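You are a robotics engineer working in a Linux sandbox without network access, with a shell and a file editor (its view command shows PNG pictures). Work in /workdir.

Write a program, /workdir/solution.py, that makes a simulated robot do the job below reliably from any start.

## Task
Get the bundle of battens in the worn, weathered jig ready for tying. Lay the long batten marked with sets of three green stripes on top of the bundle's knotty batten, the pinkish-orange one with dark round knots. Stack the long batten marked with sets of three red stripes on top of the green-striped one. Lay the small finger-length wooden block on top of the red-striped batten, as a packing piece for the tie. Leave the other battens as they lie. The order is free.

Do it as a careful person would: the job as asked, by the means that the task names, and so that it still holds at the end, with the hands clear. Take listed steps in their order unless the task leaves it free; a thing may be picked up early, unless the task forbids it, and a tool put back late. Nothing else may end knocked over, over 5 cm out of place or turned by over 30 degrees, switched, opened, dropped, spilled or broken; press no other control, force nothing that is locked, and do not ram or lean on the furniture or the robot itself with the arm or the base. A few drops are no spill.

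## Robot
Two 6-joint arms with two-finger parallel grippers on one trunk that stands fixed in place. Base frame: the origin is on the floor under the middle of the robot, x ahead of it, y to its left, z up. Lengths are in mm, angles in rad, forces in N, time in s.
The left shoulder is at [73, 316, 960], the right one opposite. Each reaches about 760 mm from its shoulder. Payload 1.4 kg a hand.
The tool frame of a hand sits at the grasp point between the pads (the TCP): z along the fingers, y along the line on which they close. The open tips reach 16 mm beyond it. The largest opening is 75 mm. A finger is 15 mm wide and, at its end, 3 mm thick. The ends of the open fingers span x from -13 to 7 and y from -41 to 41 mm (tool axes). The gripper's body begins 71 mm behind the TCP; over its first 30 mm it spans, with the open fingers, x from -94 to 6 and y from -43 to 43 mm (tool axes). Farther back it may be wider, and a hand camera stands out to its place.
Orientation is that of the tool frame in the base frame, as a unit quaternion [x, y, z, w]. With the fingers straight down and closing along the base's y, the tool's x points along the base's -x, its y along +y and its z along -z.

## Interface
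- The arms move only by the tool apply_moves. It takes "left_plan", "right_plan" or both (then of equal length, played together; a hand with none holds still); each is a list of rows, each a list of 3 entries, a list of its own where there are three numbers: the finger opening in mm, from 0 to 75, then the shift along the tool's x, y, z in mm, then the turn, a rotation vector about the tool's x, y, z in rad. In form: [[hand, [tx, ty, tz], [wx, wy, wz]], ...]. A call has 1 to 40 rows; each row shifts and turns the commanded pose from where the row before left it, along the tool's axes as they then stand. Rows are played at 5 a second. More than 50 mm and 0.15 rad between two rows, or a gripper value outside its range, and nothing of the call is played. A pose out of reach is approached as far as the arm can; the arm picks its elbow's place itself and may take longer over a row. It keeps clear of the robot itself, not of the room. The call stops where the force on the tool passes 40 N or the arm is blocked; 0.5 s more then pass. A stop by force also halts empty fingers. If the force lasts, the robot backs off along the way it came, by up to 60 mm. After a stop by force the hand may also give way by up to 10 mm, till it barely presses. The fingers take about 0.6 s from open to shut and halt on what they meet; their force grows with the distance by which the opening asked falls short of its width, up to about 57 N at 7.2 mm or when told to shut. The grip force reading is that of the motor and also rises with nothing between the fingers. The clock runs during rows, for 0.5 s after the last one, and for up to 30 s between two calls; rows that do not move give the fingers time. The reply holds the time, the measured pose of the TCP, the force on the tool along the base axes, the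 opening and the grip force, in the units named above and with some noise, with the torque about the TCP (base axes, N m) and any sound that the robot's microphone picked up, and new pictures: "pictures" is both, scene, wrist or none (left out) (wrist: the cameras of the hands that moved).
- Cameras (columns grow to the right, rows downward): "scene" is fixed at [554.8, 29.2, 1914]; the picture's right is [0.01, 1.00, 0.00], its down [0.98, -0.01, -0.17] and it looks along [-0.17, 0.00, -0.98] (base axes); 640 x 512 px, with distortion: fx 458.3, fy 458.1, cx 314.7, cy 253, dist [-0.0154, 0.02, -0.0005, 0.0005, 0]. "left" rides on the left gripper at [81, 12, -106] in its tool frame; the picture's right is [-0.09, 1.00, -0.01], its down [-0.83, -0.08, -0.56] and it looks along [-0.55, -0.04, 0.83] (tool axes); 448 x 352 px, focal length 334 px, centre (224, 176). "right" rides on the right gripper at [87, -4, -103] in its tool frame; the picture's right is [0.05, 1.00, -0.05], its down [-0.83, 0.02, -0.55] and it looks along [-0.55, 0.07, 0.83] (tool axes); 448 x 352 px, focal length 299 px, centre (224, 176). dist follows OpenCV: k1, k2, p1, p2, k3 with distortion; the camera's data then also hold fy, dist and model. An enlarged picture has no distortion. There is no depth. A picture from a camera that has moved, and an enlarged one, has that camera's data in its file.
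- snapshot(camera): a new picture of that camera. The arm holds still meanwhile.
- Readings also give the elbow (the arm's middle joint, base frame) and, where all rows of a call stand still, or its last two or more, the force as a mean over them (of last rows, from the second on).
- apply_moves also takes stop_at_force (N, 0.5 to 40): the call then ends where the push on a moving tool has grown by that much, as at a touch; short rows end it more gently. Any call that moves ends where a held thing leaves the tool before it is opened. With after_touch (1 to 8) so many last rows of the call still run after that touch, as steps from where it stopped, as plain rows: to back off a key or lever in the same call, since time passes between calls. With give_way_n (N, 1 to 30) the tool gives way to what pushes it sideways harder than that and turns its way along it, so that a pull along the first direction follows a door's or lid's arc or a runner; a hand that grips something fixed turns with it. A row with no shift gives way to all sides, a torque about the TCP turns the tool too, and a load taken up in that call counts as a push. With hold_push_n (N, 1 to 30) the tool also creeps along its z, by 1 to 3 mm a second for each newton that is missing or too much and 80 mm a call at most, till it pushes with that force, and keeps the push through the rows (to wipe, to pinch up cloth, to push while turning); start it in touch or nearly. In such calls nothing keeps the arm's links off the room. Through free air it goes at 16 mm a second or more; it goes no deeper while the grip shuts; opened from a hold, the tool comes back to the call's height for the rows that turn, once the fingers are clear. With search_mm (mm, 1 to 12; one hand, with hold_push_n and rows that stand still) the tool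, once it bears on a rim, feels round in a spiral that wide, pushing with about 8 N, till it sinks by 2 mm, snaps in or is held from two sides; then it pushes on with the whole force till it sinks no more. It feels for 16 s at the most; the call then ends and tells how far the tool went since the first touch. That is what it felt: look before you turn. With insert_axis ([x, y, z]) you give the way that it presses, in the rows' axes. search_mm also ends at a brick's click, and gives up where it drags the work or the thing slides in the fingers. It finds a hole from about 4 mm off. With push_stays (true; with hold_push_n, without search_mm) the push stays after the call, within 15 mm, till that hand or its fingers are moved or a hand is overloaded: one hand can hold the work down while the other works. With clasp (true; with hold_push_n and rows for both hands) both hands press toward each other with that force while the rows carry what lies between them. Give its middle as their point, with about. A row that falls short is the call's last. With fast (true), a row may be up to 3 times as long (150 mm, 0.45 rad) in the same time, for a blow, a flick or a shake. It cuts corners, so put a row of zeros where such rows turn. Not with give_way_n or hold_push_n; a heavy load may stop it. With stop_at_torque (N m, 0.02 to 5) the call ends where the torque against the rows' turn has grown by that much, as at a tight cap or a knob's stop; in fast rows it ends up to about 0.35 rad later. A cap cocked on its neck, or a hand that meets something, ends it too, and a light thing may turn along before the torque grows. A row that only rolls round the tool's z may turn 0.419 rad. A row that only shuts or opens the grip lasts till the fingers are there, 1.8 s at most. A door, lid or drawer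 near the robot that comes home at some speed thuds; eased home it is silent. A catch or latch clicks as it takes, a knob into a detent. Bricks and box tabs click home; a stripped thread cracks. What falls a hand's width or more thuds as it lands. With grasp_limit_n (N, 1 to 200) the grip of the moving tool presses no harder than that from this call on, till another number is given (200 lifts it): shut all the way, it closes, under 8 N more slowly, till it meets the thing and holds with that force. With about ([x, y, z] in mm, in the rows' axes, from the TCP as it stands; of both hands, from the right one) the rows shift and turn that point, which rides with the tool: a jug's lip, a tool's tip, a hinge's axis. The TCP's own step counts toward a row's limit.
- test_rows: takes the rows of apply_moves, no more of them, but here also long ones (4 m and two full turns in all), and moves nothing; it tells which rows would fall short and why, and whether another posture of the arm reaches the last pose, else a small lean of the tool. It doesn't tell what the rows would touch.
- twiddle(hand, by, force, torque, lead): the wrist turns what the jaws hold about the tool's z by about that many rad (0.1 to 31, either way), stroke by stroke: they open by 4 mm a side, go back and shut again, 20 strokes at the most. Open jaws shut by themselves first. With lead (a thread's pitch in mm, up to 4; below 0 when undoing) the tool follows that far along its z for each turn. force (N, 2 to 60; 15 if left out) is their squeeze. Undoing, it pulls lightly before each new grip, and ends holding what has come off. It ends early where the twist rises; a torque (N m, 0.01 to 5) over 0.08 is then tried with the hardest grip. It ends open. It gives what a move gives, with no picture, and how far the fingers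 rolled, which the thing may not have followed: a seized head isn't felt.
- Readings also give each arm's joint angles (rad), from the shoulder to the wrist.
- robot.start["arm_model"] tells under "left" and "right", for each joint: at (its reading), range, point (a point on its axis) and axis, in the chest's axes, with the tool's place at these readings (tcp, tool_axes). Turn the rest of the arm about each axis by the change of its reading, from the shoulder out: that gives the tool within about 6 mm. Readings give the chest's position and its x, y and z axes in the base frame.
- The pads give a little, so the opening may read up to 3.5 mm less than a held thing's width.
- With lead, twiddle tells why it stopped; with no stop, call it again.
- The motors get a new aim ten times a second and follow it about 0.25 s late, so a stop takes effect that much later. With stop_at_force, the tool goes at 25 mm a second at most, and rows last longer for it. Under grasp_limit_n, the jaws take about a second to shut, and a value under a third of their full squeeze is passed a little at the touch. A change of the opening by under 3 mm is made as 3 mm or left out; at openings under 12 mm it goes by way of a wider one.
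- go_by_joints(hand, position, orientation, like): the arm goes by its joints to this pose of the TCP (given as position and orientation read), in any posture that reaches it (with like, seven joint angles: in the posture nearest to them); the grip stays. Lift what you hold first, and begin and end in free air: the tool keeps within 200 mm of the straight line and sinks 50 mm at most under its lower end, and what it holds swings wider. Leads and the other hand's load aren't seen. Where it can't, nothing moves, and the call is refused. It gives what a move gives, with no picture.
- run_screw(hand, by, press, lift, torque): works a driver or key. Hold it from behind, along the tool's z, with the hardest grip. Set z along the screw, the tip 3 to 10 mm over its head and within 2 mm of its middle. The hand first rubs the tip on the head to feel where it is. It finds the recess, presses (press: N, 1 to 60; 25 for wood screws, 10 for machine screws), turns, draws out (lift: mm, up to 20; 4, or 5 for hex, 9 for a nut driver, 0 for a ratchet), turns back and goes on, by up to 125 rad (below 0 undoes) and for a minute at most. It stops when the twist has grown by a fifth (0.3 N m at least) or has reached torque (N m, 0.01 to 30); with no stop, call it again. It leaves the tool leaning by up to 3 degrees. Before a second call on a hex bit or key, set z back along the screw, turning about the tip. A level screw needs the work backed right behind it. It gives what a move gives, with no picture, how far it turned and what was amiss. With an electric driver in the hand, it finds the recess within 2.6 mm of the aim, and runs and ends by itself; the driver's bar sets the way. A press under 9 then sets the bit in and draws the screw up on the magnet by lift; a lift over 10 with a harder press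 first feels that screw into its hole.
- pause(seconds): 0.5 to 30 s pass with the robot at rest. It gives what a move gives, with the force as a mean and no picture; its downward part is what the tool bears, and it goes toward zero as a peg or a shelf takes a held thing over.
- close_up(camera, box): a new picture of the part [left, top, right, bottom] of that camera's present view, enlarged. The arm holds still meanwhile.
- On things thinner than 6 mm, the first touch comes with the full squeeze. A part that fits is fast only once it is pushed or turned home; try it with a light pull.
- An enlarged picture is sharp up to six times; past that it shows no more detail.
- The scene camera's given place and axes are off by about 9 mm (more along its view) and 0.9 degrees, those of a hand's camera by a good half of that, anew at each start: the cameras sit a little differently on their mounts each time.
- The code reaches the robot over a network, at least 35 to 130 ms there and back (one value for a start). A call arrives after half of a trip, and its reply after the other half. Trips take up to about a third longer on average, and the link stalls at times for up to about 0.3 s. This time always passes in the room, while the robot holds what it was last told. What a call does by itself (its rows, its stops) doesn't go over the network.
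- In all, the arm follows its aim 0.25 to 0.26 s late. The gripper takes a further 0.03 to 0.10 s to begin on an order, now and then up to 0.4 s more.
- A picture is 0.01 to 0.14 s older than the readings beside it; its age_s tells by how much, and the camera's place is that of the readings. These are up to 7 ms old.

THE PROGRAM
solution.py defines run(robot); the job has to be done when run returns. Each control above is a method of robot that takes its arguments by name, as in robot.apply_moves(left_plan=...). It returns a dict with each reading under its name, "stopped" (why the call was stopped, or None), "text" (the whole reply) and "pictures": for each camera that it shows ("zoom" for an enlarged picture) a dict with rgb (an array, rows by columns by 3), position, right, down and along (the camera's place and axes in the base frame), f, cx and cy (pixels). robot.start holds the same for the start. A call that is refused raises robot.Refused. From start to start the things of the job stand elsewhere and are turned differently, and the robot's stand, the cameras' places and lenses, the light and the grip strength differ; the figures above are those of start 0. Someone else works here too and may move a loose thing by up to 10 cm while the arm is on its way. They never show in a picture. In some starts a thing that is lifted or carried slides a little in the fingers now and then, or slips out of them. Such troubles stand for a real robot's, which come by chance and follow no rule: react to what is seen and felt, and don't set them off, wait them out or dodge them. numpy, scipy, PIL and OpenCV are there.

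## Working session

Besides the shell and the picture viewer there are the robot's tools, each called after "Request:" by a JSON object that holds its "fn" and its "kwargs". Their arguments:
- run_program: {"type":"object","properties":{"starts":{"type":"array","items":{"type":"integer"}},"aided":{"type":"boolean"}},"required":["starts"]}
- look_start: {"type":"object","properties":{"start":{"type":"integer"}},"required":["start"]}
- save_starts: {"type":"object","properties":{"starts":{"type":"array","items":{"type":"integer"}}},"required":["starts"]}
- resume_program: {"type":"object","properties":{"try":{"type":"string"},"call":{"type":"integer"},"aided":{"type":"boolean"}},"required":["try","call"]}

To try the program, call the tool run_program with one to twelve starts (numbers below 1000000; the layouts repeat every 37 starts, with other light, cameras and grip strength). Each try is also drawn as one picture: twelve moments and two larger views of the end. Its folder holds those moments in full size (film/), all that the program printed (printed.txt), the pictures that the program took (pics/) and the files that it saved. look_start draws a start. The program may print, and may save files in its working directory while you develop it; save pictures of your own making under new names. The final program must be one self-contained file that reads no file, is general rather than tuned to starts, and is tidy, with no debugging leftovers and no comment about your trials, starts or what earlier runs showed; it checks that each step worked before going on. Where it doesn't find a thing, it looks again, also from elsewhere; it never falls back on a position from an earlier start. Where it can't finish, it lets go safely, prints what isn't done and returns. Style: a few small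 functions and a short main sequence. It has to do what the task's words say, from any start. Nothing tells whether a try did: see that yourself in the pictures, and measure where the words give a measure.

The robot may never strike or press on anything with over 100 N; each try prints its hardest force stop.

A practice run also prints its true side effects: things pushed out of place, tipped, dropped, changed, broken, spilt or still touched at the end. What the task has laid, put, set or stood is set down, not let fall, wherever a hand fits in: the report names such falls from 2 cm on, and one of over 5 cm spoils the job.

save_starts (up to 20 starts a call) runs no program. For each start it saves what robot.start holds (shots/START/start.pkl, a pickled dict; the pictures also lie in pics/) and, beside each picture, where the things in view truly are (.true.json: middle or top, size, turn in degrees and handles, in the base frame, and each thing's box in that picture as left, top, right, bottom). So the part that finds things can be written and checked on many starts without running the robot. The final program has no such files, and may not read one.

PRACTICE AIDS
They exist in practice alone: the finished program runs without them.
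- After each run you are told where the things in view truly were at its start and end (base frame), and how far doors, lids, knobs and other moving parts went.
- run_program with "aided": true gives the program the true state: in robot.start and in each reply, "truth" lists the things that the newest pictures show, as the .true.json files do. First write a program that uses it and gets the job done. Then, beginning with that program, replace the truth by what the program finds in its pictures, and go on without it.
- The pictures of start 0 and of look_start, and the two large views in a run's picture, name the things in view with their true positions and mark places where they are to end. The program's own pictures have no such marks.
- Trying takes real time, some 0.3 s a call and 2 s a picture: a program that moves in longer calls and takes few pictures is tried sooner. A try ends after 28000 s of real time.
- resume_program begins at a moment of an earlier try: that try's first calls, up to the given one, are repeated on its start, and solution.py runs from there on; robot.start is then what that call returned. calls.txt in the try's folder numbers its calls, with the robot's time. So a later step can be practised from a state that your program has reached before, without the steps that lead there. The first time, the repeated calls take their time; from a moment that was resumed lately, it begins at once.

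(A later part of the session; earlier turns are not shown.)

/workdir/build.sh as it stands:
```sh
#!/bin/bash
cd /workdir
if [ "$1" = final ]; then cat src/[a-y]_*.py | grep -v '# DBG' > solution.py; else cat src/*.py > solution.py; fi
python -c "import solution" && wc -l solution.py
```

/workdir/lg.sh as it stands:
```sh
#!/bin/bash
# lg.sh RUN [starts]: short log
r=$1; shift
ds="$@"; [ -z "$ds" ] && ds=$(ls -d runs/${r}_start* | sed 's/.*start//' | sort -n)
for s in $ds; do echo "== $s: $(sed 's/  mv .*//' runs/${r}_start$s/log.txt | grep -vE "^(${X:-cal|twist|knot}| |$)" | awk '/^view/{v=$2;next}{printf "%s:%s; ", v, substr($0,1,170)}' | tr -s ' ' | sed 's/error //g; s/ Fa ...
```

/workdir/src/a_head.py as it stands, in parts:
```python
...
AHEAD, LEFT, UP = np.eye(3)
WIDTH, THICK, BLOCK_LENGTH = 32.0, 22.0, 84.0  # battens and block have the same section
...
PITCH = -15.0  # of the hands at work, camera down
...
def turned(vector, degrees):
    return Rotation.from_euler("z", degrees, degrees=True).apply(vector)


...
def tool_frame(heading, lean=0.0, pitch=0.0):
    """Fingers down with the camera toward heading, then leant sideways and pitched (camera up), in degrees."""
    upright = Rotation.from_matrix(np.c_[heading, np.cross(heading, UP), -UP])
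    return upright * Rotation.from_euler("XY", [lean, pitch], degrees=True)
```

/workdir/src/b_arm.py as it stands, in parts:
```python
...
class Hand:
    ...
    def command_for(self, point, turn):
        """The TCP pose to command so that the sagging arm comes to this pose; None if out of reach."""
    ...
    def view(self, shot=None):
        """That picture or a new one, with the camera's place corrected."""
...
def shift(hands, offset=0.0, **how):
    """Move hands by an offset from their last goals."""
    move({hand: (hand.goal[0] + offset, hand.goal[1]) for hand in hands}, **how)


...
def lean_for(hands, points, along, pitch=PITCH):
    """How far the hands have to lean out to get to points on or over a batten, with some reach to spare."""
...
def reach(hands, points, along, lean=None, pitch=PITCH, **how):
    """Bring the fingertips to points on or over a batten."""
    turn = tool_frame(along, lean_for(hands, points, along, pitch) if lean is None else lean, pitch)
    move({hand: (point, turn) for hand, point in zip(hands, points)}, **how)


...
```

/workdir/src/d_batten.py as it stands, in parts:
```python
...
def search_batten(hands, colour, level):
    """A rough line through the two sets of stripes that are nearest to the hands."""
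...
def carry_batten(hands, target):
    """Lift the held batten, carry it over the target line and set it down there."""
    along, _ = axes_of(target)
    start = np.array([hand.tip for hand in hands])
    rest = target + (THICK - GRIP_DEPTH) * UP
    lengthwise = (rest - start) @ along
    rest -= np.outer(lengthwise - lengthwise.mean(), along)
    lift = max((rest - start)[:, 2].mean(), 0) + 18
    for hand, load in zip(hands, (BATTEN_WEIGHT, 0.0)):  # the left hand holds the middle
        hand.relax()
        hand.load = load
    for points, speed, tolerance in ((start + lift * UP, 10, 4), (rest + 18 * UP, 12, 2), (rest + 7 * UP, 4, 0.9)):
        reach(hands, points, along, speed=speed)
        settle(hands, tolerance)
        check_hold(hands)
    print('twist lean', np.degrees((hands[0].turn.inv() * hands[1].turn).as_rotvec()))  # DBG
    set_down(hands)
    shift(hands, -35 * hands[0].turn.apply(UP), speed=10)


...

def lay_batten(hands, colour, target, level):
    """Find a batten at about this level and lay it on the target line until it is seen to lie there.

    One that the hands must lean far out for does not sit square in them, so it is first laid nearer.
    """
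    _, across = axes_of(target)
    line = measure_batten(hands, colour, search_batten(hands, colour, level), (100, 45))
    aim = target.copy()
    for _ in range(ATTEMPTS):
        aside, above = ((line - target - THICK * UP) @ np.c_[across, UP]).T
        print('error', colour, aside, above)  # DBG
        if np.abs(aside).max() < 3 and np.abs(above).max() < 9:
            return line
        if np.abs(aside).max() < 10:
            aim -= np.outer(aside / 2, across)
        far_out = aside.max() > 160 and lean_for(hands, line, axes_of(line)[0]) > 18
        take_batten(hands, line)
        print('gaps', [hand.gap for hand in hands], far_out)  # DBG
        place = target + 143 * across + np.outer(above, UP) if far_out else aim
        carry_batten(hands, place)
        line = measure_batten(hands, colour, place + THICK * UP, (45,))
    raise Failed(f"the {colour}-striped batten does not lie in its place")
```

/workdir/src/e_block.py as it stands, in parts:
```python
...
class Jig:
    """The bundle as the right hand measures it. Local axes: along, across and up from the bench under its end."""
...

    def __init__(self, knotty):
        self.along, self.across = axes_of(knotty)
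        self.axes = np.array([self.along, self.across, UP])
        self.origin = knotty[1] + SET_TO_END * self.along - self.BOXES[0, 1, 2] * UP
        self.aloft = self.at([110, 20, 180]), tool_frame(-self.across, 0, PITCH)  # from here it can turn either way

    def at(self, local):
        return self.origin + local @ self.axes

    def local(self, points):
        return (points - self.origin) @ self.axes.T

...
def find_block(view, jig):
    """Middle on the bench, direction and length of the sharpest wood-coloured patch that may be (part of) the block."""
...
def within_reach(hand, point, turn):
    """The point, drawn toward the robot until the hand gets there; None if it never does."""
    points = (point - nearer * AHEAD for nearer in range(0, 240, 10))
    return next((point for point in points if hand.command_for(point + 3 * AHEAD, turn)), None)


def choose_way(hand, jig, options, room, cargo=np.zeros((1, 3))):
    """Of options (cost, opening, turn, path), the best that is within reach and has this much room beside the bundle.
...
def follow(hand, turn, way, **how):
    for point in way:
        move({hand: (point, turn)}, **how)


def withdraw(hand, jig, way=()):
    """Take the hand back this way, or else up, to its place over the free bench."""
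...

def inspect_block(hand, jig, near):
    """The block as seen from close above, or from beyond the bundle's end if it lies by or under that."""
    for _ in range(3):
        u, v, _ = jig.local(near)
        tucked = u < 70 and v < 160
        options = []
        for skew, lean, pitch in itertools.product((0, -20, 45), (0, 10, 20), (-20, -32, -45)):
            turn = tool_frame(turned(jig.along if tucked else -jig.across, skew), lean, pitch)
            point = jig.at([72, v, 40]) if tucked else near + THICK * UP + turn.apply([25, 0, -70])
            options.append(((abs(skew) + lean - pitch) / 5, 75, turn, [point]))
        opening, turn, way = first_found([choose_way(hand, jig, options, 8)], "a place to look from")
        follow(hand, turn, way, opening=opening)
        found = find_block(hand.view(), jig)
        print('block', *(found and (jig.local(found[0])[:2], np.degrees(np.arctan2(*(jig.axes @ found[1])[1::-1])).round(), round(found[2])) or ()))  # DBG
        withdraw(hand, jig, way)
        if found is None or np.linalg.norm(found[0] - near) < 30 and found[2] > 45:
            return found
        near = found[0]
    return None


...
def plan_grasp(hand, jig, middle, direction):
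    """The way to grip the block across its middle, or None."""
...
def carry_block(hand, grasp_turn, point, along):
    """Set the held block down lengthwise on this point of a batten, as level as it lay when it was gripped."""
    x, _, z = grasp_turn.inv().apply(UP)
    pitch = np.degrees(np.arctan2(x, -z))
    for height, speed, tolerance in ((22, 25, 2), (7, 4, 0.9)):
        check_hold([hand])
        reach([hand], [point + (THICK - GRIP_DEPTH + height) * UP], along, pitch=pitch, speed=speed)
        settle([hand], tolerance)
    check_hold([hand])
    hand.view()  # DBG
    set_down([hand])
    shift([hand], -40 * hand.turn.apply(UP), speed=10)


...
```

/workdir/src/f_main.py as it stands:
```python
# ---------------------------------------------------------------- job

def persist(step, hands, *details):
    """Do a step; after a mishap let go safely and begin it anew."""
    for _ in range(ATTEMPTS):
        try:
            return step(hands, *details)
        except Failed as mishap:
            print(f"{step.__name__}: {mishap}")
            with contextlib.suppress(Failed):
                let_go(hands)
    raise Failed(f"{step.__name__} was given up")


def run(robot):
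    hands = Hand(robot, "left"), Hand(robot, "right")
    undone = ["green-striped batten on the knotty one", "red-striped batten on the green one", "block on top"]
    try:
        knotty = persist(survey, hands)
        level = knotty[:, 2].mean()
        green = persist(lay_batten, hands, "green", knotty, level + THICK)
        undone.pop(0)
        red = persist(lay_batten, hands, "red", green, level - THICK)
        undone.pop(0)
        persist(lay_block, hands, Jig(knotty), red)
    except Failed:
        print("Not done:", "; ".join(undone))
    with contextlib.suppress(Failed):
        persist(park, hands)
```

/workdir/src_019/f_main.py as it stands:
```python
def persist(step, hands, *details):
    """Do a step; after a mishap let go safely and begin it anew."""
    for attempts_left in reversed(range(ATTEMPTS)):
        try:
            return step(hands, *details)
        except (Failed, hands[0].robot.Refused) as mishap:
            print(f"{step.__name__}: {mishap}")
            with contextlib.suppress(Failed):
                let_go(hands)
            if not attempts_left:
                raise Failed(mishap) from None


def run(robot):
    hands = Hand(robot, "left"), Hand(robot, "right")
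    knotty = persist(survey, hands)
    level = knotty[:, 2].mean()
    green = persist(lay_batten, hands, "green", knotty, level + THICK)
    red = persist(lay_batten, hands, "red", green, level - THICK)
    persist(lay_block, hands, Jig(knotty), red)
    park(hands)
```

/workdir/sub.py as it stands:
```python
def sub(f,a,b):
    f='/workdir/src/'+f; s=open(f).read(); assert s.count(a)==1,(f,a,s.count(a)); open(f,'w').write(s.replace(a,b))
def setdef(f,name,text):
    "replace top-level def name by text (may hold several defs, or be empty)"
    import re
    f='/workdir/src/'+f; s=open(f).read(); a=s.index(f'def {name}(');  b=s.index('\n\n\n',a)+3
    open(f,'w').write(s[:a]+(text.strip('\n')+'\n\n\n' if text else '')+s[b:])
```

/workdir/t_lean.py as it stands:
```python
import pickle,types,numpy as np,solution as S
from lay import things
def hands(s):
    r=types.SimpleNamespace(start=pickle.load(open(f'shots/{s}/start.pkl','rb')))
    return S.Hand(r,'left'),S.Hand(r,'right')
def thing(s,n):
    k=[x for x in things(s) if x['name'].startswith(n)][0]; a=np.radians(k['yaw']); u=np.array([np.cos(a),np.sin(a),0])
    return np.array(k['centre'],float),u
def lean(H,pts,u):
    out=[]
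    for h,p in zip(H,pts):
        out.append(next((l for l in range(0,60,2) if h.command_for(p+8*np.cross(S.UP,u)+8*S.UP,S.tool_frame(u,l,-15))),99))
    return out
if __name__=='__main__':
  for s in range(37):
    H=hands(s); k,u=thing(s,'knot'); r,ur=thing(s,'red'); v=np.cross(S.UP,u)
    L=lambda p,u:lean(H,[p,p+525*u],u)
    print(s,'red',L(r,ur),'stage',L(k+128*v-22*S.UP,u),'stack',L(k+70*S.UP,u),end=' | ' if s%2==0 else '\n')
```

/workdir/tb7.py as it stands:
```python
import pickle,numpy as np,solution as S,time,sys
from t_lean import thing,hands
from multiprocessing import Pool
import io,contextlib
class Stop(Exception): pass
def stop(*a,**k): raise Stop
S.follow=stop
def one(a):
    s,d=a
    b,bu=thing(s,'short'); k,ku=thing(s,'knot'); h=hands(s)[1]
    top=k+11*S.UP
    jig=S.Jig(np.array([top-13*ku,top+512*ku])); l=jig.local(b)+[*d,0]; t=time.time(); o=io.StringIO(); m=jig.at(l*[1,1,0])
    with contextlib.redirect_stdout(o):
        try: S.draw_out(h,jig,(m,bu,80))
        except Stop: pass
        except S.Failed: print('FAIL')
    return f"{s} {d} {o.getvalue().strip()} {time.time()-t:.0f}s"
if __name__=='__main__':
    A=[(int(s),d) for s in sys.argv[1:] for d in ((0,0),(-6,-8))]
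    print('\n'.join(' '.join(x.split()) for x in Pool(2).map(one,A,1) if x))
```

View /workdir/pics/o.png

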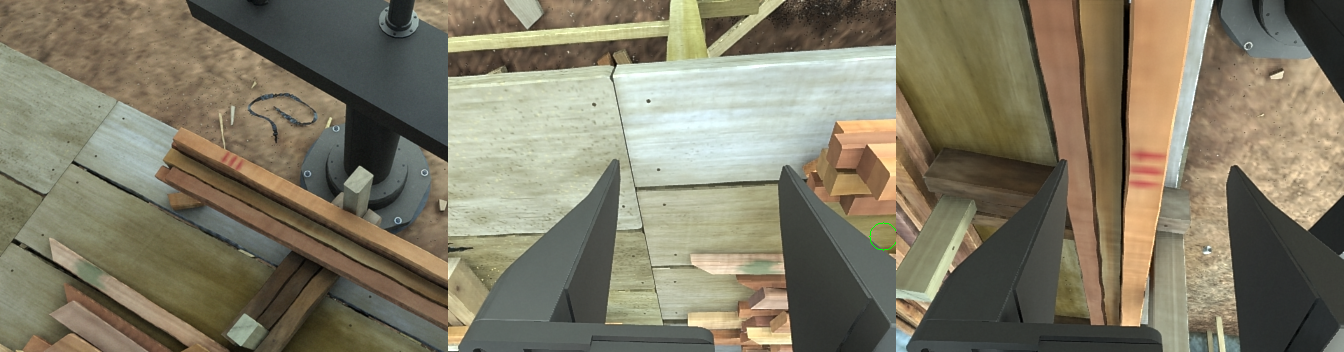

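```bash
cd /workdir && cat > ed.py <<'E'
from sub import *
setdef('e_block.py','inspect_block','''
def plan_look(hand, jig, near):
    """The way to see a spot from close above, or from beyond the bundle's end if it is by or under that; or None."""
    u, v, _ = jig.local(near)
    tucked = u < 70 and v < 160
    options = []
    for skew, lean, pitch in itertools.product((0, -20, 45), (0, 10, 20), (-20, -32, -45)):
        turn = tool_frame(turned(jig.along if tucked else -jig.across, skew), lean, pitch)
        point = jig.at([72, v, 40]) if tucked else near + THICK * UP + turn.apply([25, 0, -70])
        options.append(((abs(skew) + lean - pitch) / 5, 75, turn, [point]))
    return choose_way(hand, jig, options, 8)


def inspect_block(hand, jig, near):
    """The block as seen from close to this spot, or None."""
    for _ in range(3):
        look = plan_look(hand, jig, near)
        if look is None:
            break
        opening, turn, way = look
        follow(hand, turn, way, opening=opening)
        found = find_block(hand.view(), jig)
        print('block', *(found and (jig.local(found[0])[:2], np.degrees(np.arctan2(*(jig.axes @ found[1])[1::-1])).round(), round(found[2])) or ()))  # DBG
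        withdraw(hand, jig, way)
        if found is None or np.linalg.norm(found[0] - near) < 30 and found[2] > 45:
            return found
        near = found[0]
    return None
''')
sub('d_batten.py','''    shift(hands, -35 * hands[0].turn.apply(UP), speed=10)''','''    reach(hands, rest - 42 * hands[0].turn.apply(UP), along, speed=10)''')
sub('e_block.py','''    shift([hand], -40 * hand.turn.apply(UP), speed=10)''','''    reach([hand], [hand.tip - 40 * hand.turn.apply(UP)], along, pitch=pitch, speed=10)''')
sub('d_batten.py','rest - 42 *','rest - 35 *')
sub('d_batten.py','def lay_batten(hands, colour, target, level):\n    """Find a batten at about this level and lay','def lay_batten(hands, colour, target):\n    """Find a batten and lay')
sub('d_batten.py','search_batten(hands, colour, level), (100, 45))','search_batten(hands, colour, target[:, 2].mean()), (80, 45))')
sub('f_main.py','        level = knotty[:, 2].mean()\n','')
sub('f_main.py',', level + THICK','')
sub('f_main.py',', level - THICK','')
E
python ed.py && ./build.sh && cat > tb9.py <<'E'
import numpy as np,solution as S,io,contextlib
from t_lean import thing,hands
for s in (40,151,42,103,71,285,0,8,26,35,23,24,28,1,32,19):
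    b,bu=thing(s,'short'); k,ku=thing(s,'knot'); r,ru=thing(s,'red'); H=hands(s); h=H[1]
    top=k+11*S.UP
    jig=S.Jig(np.array([top-13*ku,top+512*ku])); l=jig.local(b); o=[]
    with contextlib.redirect_stdout(io.StringIO()):
        for d in (0,15):
            m=jig.at(l*[1,1,0]+[0,d,0]); o+=[bool(S.plan_look(h,jig,m)),bool(S.plan_grasp(h,jig,m,bu))]
    print(s,np.int8(o),bool(h.command_for(jig.aloft[0]+[15,0,8],jig.aloft[1])),[S.lean_for([h],[jig.at([-145,0,177])],ku,p) for p in (-40,-15,15)],'red',S.lean_for(H,[r,r+525*ru],ru))
E
OMP_NUM_THREADS=1 python tb9.py
```

```text
893 solution.py
40 [1 1 1 1] False [0, 6, 16] red 26
151 [1 1 1 1] True [0, 0, 10] red 16
42 [1 0 1 0] True [0, 0, 12] red 14
103 [1 1 1 1] True [0, 0, 8] red 10
71 [1 0 1 0] True [0, 0, 10] red 10
285 [1 1 1 1] True [0, 0, 8] red 6
0 [1 1 1 1] True [0, 0, 8] red 10
8 [1 1 1 1] True [0, 0, 16] red 14
26 [1 1 1 1] True [0, 0, 12] red 16
35 [1 0 1 0] True [0, 0, 10] red 30
23 [1 1 1 1] True [0, 0, 12] red 2
24 [1 1 1 1] True [0, 0, 6] red 0
28 [1 1 1 1] True [0, 0, 12] red 22
1 [1 1 1 1] True [0, 0, 8] red 2
32 [1 1 1 1] True [0, 0, 16] red 8
19 [1 1 1 1] True [0, 0, 14] red 10
```

```bash
cd /workdir && cat > ed.py <<'E'
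from sub import *
sub('e_block.py','def __init__(self, knotty):','def __init__(self, hand, knotty):')
sub('e_block.py','''        self.aloft = self.at([110, 20, 180]), tool_frame(-self.across, 0, PITCH)  # from here it can turn either way
''','''        turn = tool_frame(-self.across, 0, PITCH)
        self.aloft = within_reach(hand, self.at([110, 35, 180]), turn) - 15 * AHEAD, turn  # room to turn either way
''')
sub('f_main.py','Jig(knotty)','Jig(hands[1], knotty)')
E
python ed.py && sed -i 's/S.Jig(/S.Jig(h,/' tb9.py tb7.py tb2.py && ./build.sh
```

```text
894 solution.py
```

Request:
{"fn": "run_program", "kwargs": {"starts": [40,68,42,151,63,70]}}

```text
start 40: the program ran to its end; ended at 495 s after 324 calls; force stops 0; side effects: none; picture: runs/031_start40/film.png
truly, at the start (base frame, mm): green-marked batten middle [616.0, 349.0, 886.0], turned -93.0 degrees; knotty batten middle [547.0, 339.0, 864.0], turned -93.0 degrees; red-marked batten middle [685.0, 354.0, 842.0], turned -94.0 degrees; short batten end middle [591.0, -581.0, 782.0], turned -101.0 degrees; wooden batten middle [547.0, 343.0, 842.0], turned -93.0 degrees; wooden batten middle [580.0, 341.0, 864.0], turned -93.0 degrees; wooden batten middle [580.0, 338.0, 842.0], turned -93.0 degrees; wooden batten middle [613.0, 351.0, 864.0], turned -93.0 degrees; wooden batten middle [612.0, 332.0, 842.0], turned -93.0 degrees
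truly, at the end (base frame, mm): green-marked batten middle [548.0, 353.0, 886.0], turned -93.0 degrees; knotty batten middle [545.0, 339.0, 864.0], turned -93.0 degrees; red-marked batten middle [548.0, 351.0, 908.0], turned -93.0 degrees; short batten end middle [513.0, -181.0, 930.0], turned 86.0 degrees; wooden batten middle [547.0, 343.0, 842.0], turned -93.0 degrees

start 68: the program ran to its end; ended at 360 s after 241 calls; force stops 0; side effects: none; picture: runs/031_start68/film.png
truly, at the start (base frame, mm): green-marked batten middle [471.0, 453.0, 884.0], turned -85.0 degrees; knotty batten middle [404.0, 434.0, 862.0], turned -85.0 degrees; red-marked batten middle [569.0, 537.0, 840.0], turned -82.0 degrees; short batten end middle [533.0, -157.0, 780.0], turned -49.0 degrees; wooden batten middle [404.0, 438.0, 840.0], turned -85.0 degrees; wooden batten middle [437.0, 440.0, 862.0], turned -85.0 degrees; wooden batten middle [468.0, 454.0, 862.0], turned -85.0 degrees; wooden batten middle [470.0, 436.0, 840.0], turned -85.0 degrees
truly, at the end (base frame, mm): green-marked batten middle [405.0, 447.0, 884.0], turned -85.0 degrees; knotty batten middle [404.0, 434.0, 862.0], turned -85.0 degrees; red-marked batten middle [404.0, 447.0, 906.0], turned -85.0 degrees; short batten end middle [444.0, -78.0, 928.0], turned -85.0 degrees; wooden batten middle [437.0, 440.0, 862.0], turned -85.0 degrees; wooden batten middle [437.0, 437.0, 840.0], turned -85.0 degrees; wooden batten middle [473.0, 457.0, 862.0], turned -85.0 degrees; wooden batten middle [476.0, 439.0, 840.0], turned -85.0 degrees

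start 42: the program ran to its end; ended at 476 s after 256 calls; force stops 0; side effects: none; picture: runs/031_start42/film.png
truly, at the start (base frame, mm): green-marked batten middle [546.0, 392.0, 883.0], turned -90.0 degrees; knotty batten middle [478.0, 379.0, 861.0], turned -91.0 degrees; red-marked batten middle [606.0, 383.0, 839.0], turned -90.0 degrees; short batten end middle [545.0, -254.0, 779.0], turned 24.0 degrees; wooden batten middle [478.0, 383.0, 839.0], turned -91.0 degrees; wooden batten middle [511.0, 382.0, 861.0], turned -91.0 degrees; wooden batten middle [511.0, 379.0, 839.0], turned -91.0 degrees; wooden batten middle [543.0, 393.0, 861.0], turned -91.0 degrees; wooden batten middle [543.0, 375.0, 839.0], turned -91.0 degrees
truly, at the end (base frame, mm): green-marked batten middle [482.0, 394.0, 883.0], turned -91.0 degrees; knotty batten middle [478.0, 379.0, 861.0], turned -91.0 degrees; red-marked batten middle [480.0, 393.0, 905.0], turned -91.0 degrees; short batten end middle [545.0, -254.0, 779.0], turned 24.0 degrees; wooden batten middle [478.0, 383.0, 839.0], turned -91.0 degrees; wooden batten middle [511.0, 382.0, 861.0], turned -91.0 degrees; wooden batten middle [511.0, 379.0, 839.0], turned -91.0 degrees; wooden batten middle [543.0, 393.0, 861.0], turned -91.0 degrees; wooden batten middle [543.0, 375.0, 839.0], turned -91.0 degrees

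start 151: the program ran to its end; ended at 229 s after 172 calls; force stops 0; side effects: none; picture: runs/031_start151/film.png
truly, at the start (base frame, mm): green-marked batten middle [566.0, 351.0, 880.0], turned -93.0 degrees; knotty batten middle [497.0, 342.0, 858.0], turned -93.0 degrees; red-marked batten middle [635.0, 356.0, 836.0], turned -94.0 degrees; short batten end middle [541.0, -579.0, 776.0], turned -101.0 degrees; wooden batten middle [497.0, 346.0, 836.0], turned -93.0 degrees; wooden batten middle [530.0, 344.0, 858.0], turned -93.0 degrees; wooden batten middle [530.0, 340.0, 836.0], turned -93.0 degrees; wooden batten middle [563.0, 353.0, 858.0], turned -93.0 degrees; wooden batten middle [562.0, 335.0, 836.0], turned -93.0 degrees
truly, at the end (base frame, mm): green-marked batten middle [499.0, 356.0, 880.0], turned -93.0 degrees; knotty batten middle [497.0, 342.0, 858.0], turned -93.0 degrees; red-marked batten middle [498.0, 353.0, 902.0], turned -93.0 degrees; short batten end middle [463.0, -176.0, 924.0], turned 85.0 degrees; wooden batten middle [497.0, 346.0, 836.0], turned -93.0 degrees; wooden batten middle [530.0, 344.0, 858.0], turned -93.0 degrees; wooden batten middle [530.0, 340.0, 836.0], turned -93.0 degrees; wooden batten middle [563.0, 353.0, 858.0], turned -93.0 degrees

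start 63: the program ran to its end; ended at 86 s after 70 calls; force stops 0; side effects: none; picture: runs/031_start63/film.png
truly, at the start (base frame, mm): green-marked batten middle [711.0, 297.0, 882.0], turned -128.0 degrees; knotty batten middle [649.0, 330.0, 860.0], turned -129.0 degrees; red-marked batten middle [752.0, 254.0, 838.0], turned -128.0 degrees; short batten end middle [379.0, -367.0, 778.0], turned -35.0 degrees; wooden batten middle [651.0, 333.0, 838.0], turned -129.0 degrees; wooden batten middle [677.0, 312.0, 860.0], turned -129.0 degrees; wooden batten middle [698.0, 286.0, 838.0], turned -129.0 degrees; wooden batten middle [709.0, 300.0, 860.0], turned -129.0 degrees
truly, at the end (base frame, mm): green-marked batten middle [711.0, 297.0, 882.0], turned -128.0 degrees; knotty batten middle [649.0, 330.0, 860.0], turned -129.0 degrees; red-marked batten middle [752.0, 254.0, 838.0], turned -128.0 degrees; short batten end middle [379.0, -367.0, 778.0], turned -35.0 degrees

start 70: the program ran to its end; ended at 89 s after 68 calls; force stops 0; side effects: none; picture: runs/031_start70/film.png
truly, at the start (base frame, mm): green-marked batten middle [476.0, -443.0, 894.0], turned -89.0 degrees; knotty batten middle [408.0, -458.0, 872.0], turned -89.0 degrees; red-marked batten middle [576.0, -447.0, 850.0], turned -87.0 degrees; short batten end middle [459.0, -1268.0, 790.0], turned 121.0 degrees; wooden batten middle [408.0, -454.0, 850.0], turned -89.0 degrees; wooden batten middle [440.0, -454.0, 872.0], turned -89.0 degrees; wooden batten middle [440.0, -457.0, 850.0], turned -89.0 degrees; wooden batten middle [473.0, -442.0, 872.0], turned -89.0 degrees; raffia tie middle [436.0, 368.0, 687.0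]; raffia tie middle [437.0, 342.0, 680.0]; raffia tie middle [437.0, 350.0, 680.0]; wooden batten middle [473.0, -460.0, 850.0], turned -89.0 degrees; raffia tie middle [429.0, 396.0, 682.0]; raffia tie middle [437.0, 359.0, 676.0]; raffia tie middle [432.0, 395.0, 682.0]; raffia tie middle [438.0, 370.0, 678.0]
truly, at the end (base frame, mm): green-marked batten middle [476.0, -443.0, 894.0], turned -89.0 degrees; knotty batten middle [408.0, -458.0, 872.0], turned -89.0 degrees; red-marked batten middle [576.0, -447.0, 850.0], turned -87.0 degrees; short batten end middle [459.0, -1268.0, 790.0], turned 121.0 degrees; wooden batten middle [408.0, -454.0, 850.0], turned -89.0 degrees; wooden batten middle [440.0, -454.0, 872.0], turned -89.0 degrees; wooden batten middle [440.0, -457.0, 850.0], turned -89.0 degrees; wooden batten middle [473.0, -442.0, 872.0], turned -89.0 degrees; wooden batten middle [473.0, -460.0, 850.0], turned -89.0 degrees; raffia tie middle [437.0, 420.0, 686.0]; raffia tie middle [429.0, 396.0, 682.0]; raffia tie middle [432.0, 395.0, 682.0]; raffia tie middle [432.0, 405.0, 675.0]; raffia tie middle [440.0, 407.0, 676.0]; raffia tie middle [436.0, 368.0, 687.0]; raffia tie middle [435.0, 386.0, 673.0]
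```

```bash
cd /workdir && X='cal|knot|gaps|twist|gap|way75|way58' N=1100 ./lg.sh 031 40 68; X='cal|knot|gaps|twist|gap|way75|error' N=300 ./lg.sh 031 42 63 70;  grep "mv" runs/031_start68/log.txt | sed -n '/draw_out/p' | cut -c1-150 | tr -s ' '| head -8
```

```text
== 40: 37:green [65.1 71.9] [ 0.1 -0.2]; 39:green [ 0.5 -1. ] [-0. 1.3]; 45:red [136.7 131.2] [-66.6 -68.6]; 45:lay_batten: a hand is held up; 51:red [142.5 136.9] [-65.1 -68.6]; 51:lay_batten: a hand is held up; 57:red [144.4 144.3] [-66.1 -68.7]; 57:lay_batten: a hand is held up; 63:red [147.7 148.1] [-65.6 -68.2]; 65:red [-4. -3.5] [-0.4 -0.2]; 67:red [ 0.1 -3.2] [-0.7 -0.9]; 67:lay_batten: a hand is held up; 73:red [-0.6 -3.6] [-1.4 -1.5]; 75:red [-1.7 -2.2] [ 0. -0.8]; 78:block [260.5 94. ] 171.0 83; 79:relook [ -0.8 -10.3 -0. ] 84.30682373046875; 
== 68: 37:green [66.5 73.5] [0.1 0.1]; 39:green [-0. 0.1] [0.4 0.9]; 48:red [172. 199.9] [-66.1 -68.8]; 50:red [130.4 131.9] [-65.6 -67.3]; 52:red [-1. -1.1] [-0.7 -0.9]; 59:block; 60:block [-51.7 80.7] 36.0 62; 60:way70 [162. -51.] 6.0 5 75 [-47. 78. 10.] hlp [-168. -10. 38.] low 33.0; 60:pinched 31.3; 62:block [87.6 19.7] 10.0 80; 63:relook [ 1.3 4.8 -0. ] 82.85709381103516; 
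== 42: 55:block [-27.3 75.7] 112.0 79; 55:lay_block: a way to the block was not found; 58:block [-27.4 75.9] 112.0 77; 58:lay_block: a way to the block was not found; 61:block [-27.9 76.6] 113.0 76; 61:lay_block: a way to the block was not found; 64:block [-27.3 76.2] 112.0 75; 64:lay_block: a way t
== 63: 4:survey: the green-striped batten was not found; 9:survey: the green-striped batten was not found; 14:survey: the green-striped batten was not found; 19:survey: the green-striped batten was not found; 24:survey: the green-striped batten was not found; 29:survey: the green-striped batten was 
== 70: 4:survey: the green-striped batten was not found; 9:survey: the green-striped batten was not found; 14:survey: the green-striped batten was not found; 19:survey: the green-striped batten was not found; 24:survey: the green-striped batten was not found; 29:survey: the green-striped batten was 
 mv follow<draw_out<free_block | r [ 524. -269. 814.] e[0.4 0.5 2.6] r[-1.1 -0.7 1.1] t[0. 0. 0.] ln10 g69.7
 mv follow<draw_out<free_block | r [ 537. -194. 814.] e[-2.5 -1.8 -8.8] r[-1.1 0.2 0.6] t[0. 0. 0.] ln10 g69.7
 mv follow<draw_out<free_block | r [ 535. -166. 779.] e[ 3.8 -3.3 3.4] r[-1.4 -1.4 0.3] t[0. 0. 0.] ln10 g69.7
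 mv shift<settle<draw_out | r [ 535. -166. 779.] e[ 2.6 -1.5 3.3] r[-0.5 -0.9 0.3] t[-3. 2. -2.] ln10 g69.7
 mv shift<draw_out<free_block | r [ 535. -166. 779.] e[ 1.3 -1.5 2. ] r[ 0.1 -0.6 0.2] t[-3. 2. -2.] ln10 g31.3
 mv follow<draw_out<free_block | r [ 542. -247. 786.] e[-1. 3.4 1.7] r[ 0.5 0.3 -0.1] t[-3. 2. -2.] ln10 g31.3
 mv follow<draw_out<free_block | r [ 500. -332. 786.] e[ 3.2 12.6 -2.1] r[ 1.3 -0.3 0.6] t[-3. 2. -2.] ln10 g31.1
 mv shift<set_down<draw_out | r [ 500. -332. 779.] e[1.7 5.8 3.2] r[ 0.7 -0.1 0.2] t[-3. 2. -2.] ln10 g31.1
```

```bash
cd /workdir && cat > ed.py <<'E'
from sub import *
setdef('e_block.py','pinches','''
def pinches(jig, middle, direction, length):
    """Options that take the block by an end and pull it to the free bench.

    Where it lies askew, one finger passes its corner by the bite, and the other one turns it into line.
    """
    u, v, _ = jig.local(middle)
    pull = np.array([[0, 0, 0], [max(30 - u, 0), 0, 7], [110 - u, 30 - v, 7]]) @ jig.axes
    for end, sense, skew, lean, pitch in itertools.product(
            (1, -1), (1, -1), range(-64, 65, 8), (-10, 0, 10), (-45, -30, -15, 0, 20, 32, 38, 42)):
        inward = turned(-end * direction, skew)
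        corner = middle + end * length / 2 * direction + abs(skew) / 4 * inward - skew / 3 * np.cross(UP, inward)
        turn = tool_frame(sense * inward, lean, pitch)
        for bite in (10, 13, 16, 20, 25, 32):
            cost = ((32 - bite) / 8) ** 2 + (skew / 28) ** 2 + (lean / 12) ** 2
            yield cost, 75, turn, corner + bite * inward + (8 + abs(lean) / 5) * UP + pull
''')
E
python ed.py && ./build.sh && sed -i 's/((0,0),(-6,-8))/((0,0),(-6,-8),(-3,8))/' tb7.py && OMP_NUM_THREADS=1 timeout 560 python tb7.py 42 14 31 35 18 6 22 34 | cut -c1-100 | sed 's/ low.*//'
```

```text
899 solution.py
42 (0, 0) way75 [135. -48.] 3.9 13 25 [-5. 86. 8.] hlp [163. -0. 42.]
42 (-6, -8) way75 [141. -40.] 4.0 19 25 [-6. 81. 8.] hlp [171. 0. 42.]
42 (-3, 8) way75 [138. -56.] 4.0 18 25 [-3. 97. 8.] hlp [171. -0. 38.]
14 (0, 0) way75 [149. -30.] 2.9 18 50 [-25. 67. 8.] hlp [-169. 0. 42.]
14 (-6, -8) way75 [155. -22.] 3.6 14 50 [-31. 59. 8.] hlp [-169. 0. 42.]
14 (-3, 8) way75 [152. -38.] 2.9 16 50 [-28. 75. 8.] hlp [-169. 0. 42.]
31 (0, 0) way75 [166. -57.] 7.8 4 75 [-48. 87. 10.] hlp [-168. -10. 38.]
31 (-6, -8) way75 [171. -59.] 10.5 1 75 [-51. 80. 10.] hlp [-168. -10. 38.]
31 (-3, 8) way75 [169. -65.] 8.0 3 75 [-51. 95. 10.] hlp [-168. -10. 38.]
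35 (0, 0) way0 [100. 0.] 4.6 18 75 [-113. -6. 22.] hlp [15. 60. 15.]
35 (-6, -8) way0 [100. 0.] 4.0 15 175 [-112. -20. 22.] hlp [ 0. 36. 0.]
35 (-3, 8) way0 [100. 0.] 4.9 17 75 [-109. -4. 22.] hlp [15. 60. 15.]
18 (0, 0) way75 [191. 65.] 2.9 16 125 [-94. -53. 8.] hlp [-87. -0. -45.]
18 (-6, -8) way75 [197. 73.] 2.9 24 125 [-100. -61. 8.] hlp [-87. -0. -45.]
18 (-3, 8) way0 [100. -0.] 3.5 22 150 [-124. -27. 22.] hlp [-180. -36. 0.]
6 (0, 0) way75 [131. -3.] 1.6 16 25 [-9. 30. 10.] hlp [-177. 10. 38.]
6 (-6, -8) way75 [138. -5.] 2.7 13 25 [-17. 21. 10.] hlp [-169. 10. 38.]
6 (-3, 8) way75 [137. -31.] 1.7 13 50 [-26. 49. 8.] hlp [-161. -0. 42.]
22 (0, 0) way75 [155. 64.] 2.4 15 50 [-42. -50. 8.] hlp [148. -0. 42.]
22 (-6, -8) way75 [161. 72.] 4.3 7 50 [-50. -54. 8.] hlp [156. -0. 42.]
22 (-3, 8) way75 [158. 56.] 3.7 9 75 [-47. -38. 8.] hlp [156. -0. 42.]
34 (0, 0) way75 [71. 43.] 0.7 21 0 [ 31. -17. 8.] hlp [-54. -0. -45.]
34 (-6, -8) way75 [77. 51.] 0.3 22 0 [ 29. -26. 8.] hlp [-62. 0. -45.]
34 (-3, 8) way75 [74. 35.] 1.5 19 0 [ 32. -14. 8.] hlp [-54. -0. -45.]
```

```bash
cd /workdir && cat > ed.py <<'E'
from sub import *
sub('e_block.py','''    for end, sense, skew, lean, pitch in itertools.product(
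            (1, -1), (1, -1), range(-64, 65, 8), (-10, 0, 10), (-45, -30, -15, 0, 20, 32, 38, 42)):''','''    for end, skew, lean, pitch in itertools.product((1, -1), range(-64, 65, 8), (-10, 0, 10), (26, 32, 38, 42)):''')
sub('e_block.py','tool_frame(sense * inward,','tool_frame(inward,')
E
python ed.py && ./build.sh && OMP_NUM_THREADS=1 timeout 560 python tb7.py 42 14 18 22 34 71 | cut -c1-100 | sed 's/ low.*//'
```

```text
898 solution.py
42 (0, 0) way75 [135. -48.] 15.8 1 50 [-37. 64. 8.] hlp [179. -0. 42.]
42 (-6, -8) FAIL 13s
42 (-3, 8) way75 [138. -56.] 17.7 1 50 [-37. 72. 8.] hlp [179. -0. 42.]
14 (0, 0) way75 [149. -20.] 6.7 1 50 [-32. 41. 10.] hlp [159. -10. 38.]
14 (-6, -8) way75 [155. -12.] 5.3 3 50 [-38. 33. 8.] hlp [159. -0. 42.]
14 (-3, 8) way75 [152. -28.] 8.2 1 50 [-31. 48. 10.] hlp [159. -10. 38.]
18 (0, 0) way0 [100. -0.] 3.4 19 125 [-121. -35. 22.] hlp [-15. 24. -30.]
18 (-6, -8) way0 [100. -0.] 3.2 22 100 [-127. -43. 22.] hlp [-180. -24. -0.]
18 (-3, 8) way0 [100. -0.] 3.5 22 150 [-124. -27. 22.] hlp [-180. -36. 0.]
22 (0, 0) way75 [155. 64.] 3.9 6 50 [-45. -25. 8.] hlp [164. 0. 42.]
22 (-6, -8) way75 [161. 72.] 4.6 7 50 [-44. -35. 8.] hlp [164. 0. 42.]
22 (-3, 8) way75 [158. 56.] 4.2 7 50 [-38. -21. 8.] hlp [172. 0. 42.]
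34 (0, 0) way75 [71. 43.] 2.0 22 25 [ 22. -16. 8.] hlp [142. 0. 42.]
34 (-6, -8) way75 [77. 51.] 2.0 17 25 [ 16. -24. 8.] hlp [142. 0. 38.]
34 (-3, 8) way75 [74. 35.] 2.0 16 25 [19. -8. 8.] hlp [142. 0. 42.]
71 (0, 0) way75 [71. 43.] 2.0 22 25 [ 22. -16. 8.] hlp [142. 0. 42.]
71 (-6, -8) way75 [77. 51.] 2.0 17 25 [ 16. -24. 8.] hlp [142. 0. 38.]
71 (-3, 8) way75 [74. 35.] 2.0 16 25 [19. -8. 8.] hlp [142. 0. 42.]
```

```bash
cd /workdir && cat > ed.py <<'E'
from sub import *
sub('e_block.py','(10, 13, 16, 20, 25, 32)','range(5, 33, 3)')
sub('e_block.py','range(-64, 65, 8)','range(-72, 73, 6)')
E
python ed.py && ./build.sh
```

```text
898 solution.py
```

Request:
{"fn": "run_program", "kwargs": {"starts": [42,79,116,51,59,71]}}

```text
start 42: the program ran to its end; ended at 843 s after 520 calls; force stops 0; side effects: none; picture: runs/032_start42/film.png
truly, at the start (base frame, mm): green-marked batten middle [546.0, 392.0, 883.0], turned -90.0 degrees; knotty batten middle [478.0, 379.0, 861.0], turned -91.0 degrees; red-marked batten middle [606.0, 383.0, 839.0], turned -90.0 degrees; short batten end middle [545.0, -254.0, 779.0], turned 24.0 degrees; wooden batten middle [478.0, 383.0, 839.0], turned -91.0 degrees; wooden batten middle [511.0, 382.0, 861.0], turned -91.0 degrees; wooden batten middle [511.0, 379.0, 839.0], turned -91.0 degrees; wooden batten middle [543.0, 393.0, 861.0], turned -91.0 degrees; wooden batten middle [543.0, 375.0, 839.0], turned -91.0 degrees
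truly, at the end (base frame, mm): green-marked batten middle [479.0, 393.0, 883.0], turned -91.0 degrees; knotty batten middle [478.0, 379.0, 861.0], turned -91.0 degrees; red-marked batten middle [480.0, 391.0, 905.0], turned -91.0 degrees; short batten end middle [528.0, -192.0, 779.0], turned 74.0 degrees; wooden batten middle [478.0, 383.0, 839.0], turned -91.0 degrees; wooden batten middle [510.0, 382.0, 861.0], turned -91.0 degrees; wooden batten middle [510.0, 379.0, 839.0], turned -91.0 degrees; wooden batten middle [546.0, 394.0, 861.0], turned -90.0 degrees; wooden batten middle [547.0, 375.0, 839.0], turned -90.0 degrees

start 79: the program ran to its end; ended at 724 s after 337 calls; force stops 0; side effects: none; picture: runs/032_start79/film.png
truly, at the start (base frame, mm): green-marked batten middle [546.0, 392.0, 892.0], turned -90.0 degrees; knotty batten middle [478.0, 379.0, 870.0], turned -91.0 degrees; red-marked batten middle [606.0, 383.0, 848.0], turned -90.0 degrees; short batten end middle [545.0, -254.0, 788.0], turned 24.0 degrees; wooden batten middle [478.0, 383.0, 848.0], turned -91.0 degrees; wooden batten middle [511.0, 382.0, 870.0], turned -91.0 degrees; wooden batten middle [511.0, 379.0, 848.0], turned -91.0 degrees; wooden batten middle [543.0, 393.0, 870.0], turned -91.0 degrees; wooden batten middle [543.0, 375.0, 848.0], turned -91.0 degrees
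truly, at the end (base frame, mm): green-marked batten middle [488.0, 391.0, 892.0], turned -94.0 degrees; knotty batten middle [484.0, 377.0, 870.0], turned -93.0 degrees; red-marked batten middle [487.0, 394.0, 914.0], turned -94.0 degrees; short batten end middle [565.0, -251.0, 788.0], turned 29.0 degrees; wooden batten middle [485.0, 382.0, 848.0], turned -93.0 degrees; wooden batten middle [517.0, 382.0, 870.0], turned -94.0 degrees; wooden batten middle [516.0, 382.0, 848.0], turned -93.0 degrees; wooden batten middle [556.0, 368.0, 870.0], turned -94.0 degrees; wooden batten middle [556.0, 344.0, 848.0], turned -94.0 degrees

start 116: the program ran to its end; ended at 813 s after 478 calls; force stops 0; side effects: batten was pushed out of place; picture: runs/032_start116/film.png
truly, at the start (base frame, mm): green-marked batten middle [546.0, 392.0, 886.0], turned -90.0 degrees; knotty batten middle [478.0, 379.0, 864.0], turned -91.0 degrees; red-marked batten middle [606.0, 383.0, 842.0], turned -90.0 degrees; short batten end middle [545.0, -254.0, 782.0], turned 24.0 degrees; wooden batten middle [478.0, 383.0, 842.0], turned -91.0 degrees; wooden batten middle [511.0, 382.0, 864.0], turned -91.0 degrees; wooden batten middle [511.0, 379.0, 842.0], turned -91.0 degrees; wooden batten middle [543.0, 393.0, 864.0], turned -91.0 degrees; wooden batten middle [543.0, 375.0, 842.0], turned -91.0 degrees
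truly, at the end (base frame, mm): green-marked batten middle [480.0, 392.0, 886.0], turned -92.0 degrees; knotty batten middle [477.0, 378.0, 864.0], turned -92.0 degrees; red-marked batten middle [477.0, 390.0, 908.0], turned -92.0 degrees; short batten end middle [552.0, -207.0, 782.0], turned 64.0 degrees; wooden batten middle [478.0, 382.0, 842.0], turned -92.0 degrees; wooden batten middle [508.0, 381.0, 864.0], turned -92.0 degrees; wooden batten middle [510.0, 378.0, 842.0], turned -92.0 degrees

start 51: the program ran to its end; ended at 326 s after 221 calls; force stops 0; side effects: none; picture: runs/032_start51/film.png
truly, at the start (base frame, mm): green-marked batten middle [505.0, 460.0, 884.0], turned -89.0 degrees; knotty batten middle [436.0, 446.0, 862.0], turned -90.0 degrees; red-marked batten middle [585.0, 493.0, 840.0], turned -87.0 degrees; short batten end middle [486.0, -172.0, 780.0], turned 53.0 degrees; wooden batten middle [436.0, 450.0, 840.0], turned -90.0 degrees; wooden batten middle [469.0, 450.0, 862.0], turned -90.0 degrees; wooden batten middle [469.0, 447.0, 840.0], turned -90.0 degrees; wooden batten middle [502.0, 461.0, 862.0], turned -90.0 degrees; wooden batten middle [502.0, 443.0, 840.0], turned -90.0 degrees
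truly, at the end (base frame, mm): green-marked batten middle [438.0, 460.0, 884.0], turned -90.0 degrees; knotty batten middle [437.0, 446.0, 862.0], turned -90.0 degrees; red-marked batten middle [439.0, 458.0, 906.0], turned -90.0 degrees; short batten end middle [435.0, -65.0, 928.0], turned 89.0 degrees; wooden batten middle [438.0, 450.0, 840.0], turned -90.0 degrees; wooden batten middle [470.0, 450.0, 862.0], turned -90.0 degrees; wooden batten middle [470.0, 447.0, 840.0], turned -90.0 degrees; wooden batten middle [502.0, 462.0, 862.0], turned -90.0 degrees; wooden batten middle [503.0, 443.0, 840.0], turned -90.0 degrees

start 59: the program ran to its end; ended at 255 s after 186 calls; force stops 0; side effects: none; picture: runs/032_start59/film.png
truly, at the start (base frame, mm): green-marked batten middle [550.0, 382.0, 889.0], turned -91.0 degrees; knotty batten middle [482.0, 370.0, 867.0], turned -92.0 degrees; red-marked batten middle [622.0, 292.0, 845.0], turned -91.0 degrees; short batten end middle [427.0, -240.0, 785.0], turned 96.0 degrees; wooden batten middle [482.0, 374.0, 845.0], turned -92.0 degrees; wooden batten middle [515.0, 373.0, 867.0], turned -92.0 degrees; wooden batten middle [515.0, 369.0, 845.0], turned -92.0 degrees; wooden batten middle [548.0, 383.0, 867.0], turned -92.0 degrees; wooden batten middle [547.0, 365.0, 845.0], turned -92.0 degrees
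truly, at the end (base frame, mm): green-marked batten middle [482.0, 382.0, 889.0], turned -92.0 degrees; knotty batten middle [482.0, 370.0, 867.0], turned -92.0 degrees; red-marked batten middle [479.0, 381.0, 911.0], turned -92.0 degrees; short batten end middle [461.0, -146.0, 933.0], turned 87.0 degrees; wooden batten middle [482.0, 374.0, 845.0], turned -92.0 degrees; wooden batten middle [515.0, 373.0, 867.0], turned -92.0 degrees; wooden batten middle [548.0, 383.0, 867.0], turned -92.0 degrees; wooden batten middle [547.0, 365.0, 845.0], turned -92.0 degrees

start 71: the program ran to its end; ended at 253 s after 187 calls; force stops 0; side effects: none; picture: runs/032_start71/film.png
truly, at the start (base frame, mm): green-marked batten middle [464.0, 418.0, 894.0], turned -88.0 degrees; knotty batten middle [396.0, 403.0, 872.0], turned -89.0 degrees; red-marked batten middle [557.0, 384.0, 850.0], turned -87.0 degrees; short batten end middle [395.0, -293.0, 790.0], turned -167.0 degrees; wooden batten middle [396.0, 407.0, 850.0], turned -89.0 degrees; wooden batten middle [429.0, 407.0, 872.0], turned -89.0 degrees; wooden batten middle [429.0, 404.0, 850.0], turned -89.0 degrees; wooden batten middle [461.0, 419.0, 872.0], turned -89.0 degrees; wooden batten middle [462.0, 401.0, 850.0], turned -89.0 degrees
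truly, at the end (base frame, mm): green-marked batten middle [395.0, 416.0, 894.0], turned -89.0 degrees; knotty batten middle [396.0, 403.0, 872.0], turned -89.0 degrees; red-marked batten middle [393.0, 412.0, 916.0], turned -89.0 degrees; short batten end middle [401.0, -110.0, 938.0], turned -88.0 degrees; wooden batten middle [396.0, 407.0, 850.0], turned -89.0 degrees; wooden batten middle [429.0, 407.0, 872.0], turned -89.0 degrees; wooden batten middle [461.0, 419.0, 872.0], turned -89.0 degrees; wooden batten middle [462.0, 401.0, 850.0], turned -89.0 degrees
```

```bash
cd /workdir && X='cal|knot|gaps|twist|gap|way75 \[ ?-?0\.|way58|error|relook' N=800 ./lg.sh 032 | sed 's/ low [0-9.]*//g'
```

```text
== 42: 53:block [-26.8 76.1] 113.0 78; 53:way75 [137. -46.] 17.6 1 50 [-39. 63. 8.] hlp [179. 0. 42.]; 53:pinched 0.0; 55:block; 61:block [-69.2 48.7] 164.0 41; 62:block [-68.8 48.6] 165.0 39; 63:block [-68.6 48.5] 164.0 39; 64:block [-69.1 48.1] 164.0 38; 65:block [-67.8 48.2] 164.0 35; 66:block [-68.3 48.1] 164.0 36; 66:lay_block: the block was not found; 73:block [-68.4 48.8] 163.0 40; 74:block [-67.4 47.8] 165.0 34; 75:block [-68.3 48.3] 165.0 37; 76:block [-67.7 47.6] 164.0 34; 77:block [-68.4 48.3] 164.0 37; 78:block [-68.7 48.4] 165.0 38; 78:lay_block: the block was not found; 85:block [-68.5 48.8] 164.0 39; 86:block [-66.9 48. ] 165.0 35; 87:block [-67.6 48.3] 165.0 35; 88:block [-67.9 48. ] 164.0 35; 89:block [-68.3 48.4] 164.0 37; 90:block [-67.2 48. ] 165.0 34; 90:lay_b
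== 51: 52:block [-38.2 50.7] 142.0 78; 53:block [-39. 51.1] 141.0 78; 53:way75 [149. -21.] 7.3 1 50 [-32. 42. 10.] hlp [159. -10. 38.]; 53:pinched 31.1; 55:block [99.6 18.3] 162.0 78; 
== 59: 50:block [-47.4 -37.8] 8.0 81; 50:way75 [157. 68.] 3.9 6 50 [-41. -32. 8.] hlp [170. -0. 42.]; 50:pinched 31.3; 52:block [111.9 33.5] 172.0 80; 
== 71: 50:block [ 42.4 -15.1] 98.0 80; 50:way0 [100. 0.] 2.1 21 0 [ 17. -15. 22.] hlp [-165. -12. 15.]; 50:pinched 0.0; 52:block [114.8 -11.9] 100.0 79; 
== 79: 52:block [-29.6 83. ] 113.0 69; 52:way75 [140. -53.] 20.7 3 50 [-44. 73. 10.] hlp [-175. -10. 38.]; 52:pinched 29.1; 54:block; 56:block [-11. 105.5] 90.0 95; 57:block [-28.2 95.6] 122.0 80; 57:way75 [138. -66.] 12.0 3 50 [-43. 80. 10.] hlp [-178. -10. 38.]; 57:lay_block: a hand is held up; 60:block [-29.1 96.2] 121.0 79; 60:way75 [139. -66.] 12.9 3 75 [-48. 80. 10.] hlp [-173. -10. 38.]; 60:lay_block: a hand is held up; 63:block [-29.2 96.2] 121.0 79; 63:way75 [139. -66.] 13.4 2 50 [-41. 82. 10.] hlp [-179. -10. 38.]; 63:lay_block: a hand is held up; 66:block [-29.1 96.7] 120.0 75; 66:way75 [139. -67.] 14.2 3 50 [-46. 83. 10.] hlp [-174. -10. 38.]; 66:lay_block: a hand is held up; 70:block [-36.4 113.1] 124.0 40; 71:block [-29.6 97.4] 120
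== 116: 56:block [-27.5 76.2] 114.0 70; 56:way75 [137. -46.] 18.5 3 50 [-45. 65. 10.] hlp [-174. -10. 38.]; 56:lay_block: a hand is held up; 59:block [-34.5 79. ] 117.0 76; 59:way75 [144. -49.] 19.8 2 50 [-43. 66. 10.] hlp [-177. -10. 38.]; 59:lay_block: a hand is held up; 62:block [-38.3 78.8] 119.0 78; 62:way75 [148. -49.] 21.6 1 50 [-39. 65. 10.] hlp [179. -10. 38.]; 62:pinched 26.5; 64:block [-23.3 133.4] 127.0 81; 65:block [-77.6 78.5] 154.0 71; 66:block; 68:block; 70:block; 74:block [-60.3 62. ] 167.0 45; 75:block; 76:block; 76:lay_block: the block was not found; 79:block; 81:block; 85:block [-61.1 61.9] 166.0 44; 86:block; 87:block; 87:lay_block: the block was not found; 90:block; 92:block; 96:block [-60.2 61.6] 166.0 42; 97:block; 98:block; 98:lay_block: 
```

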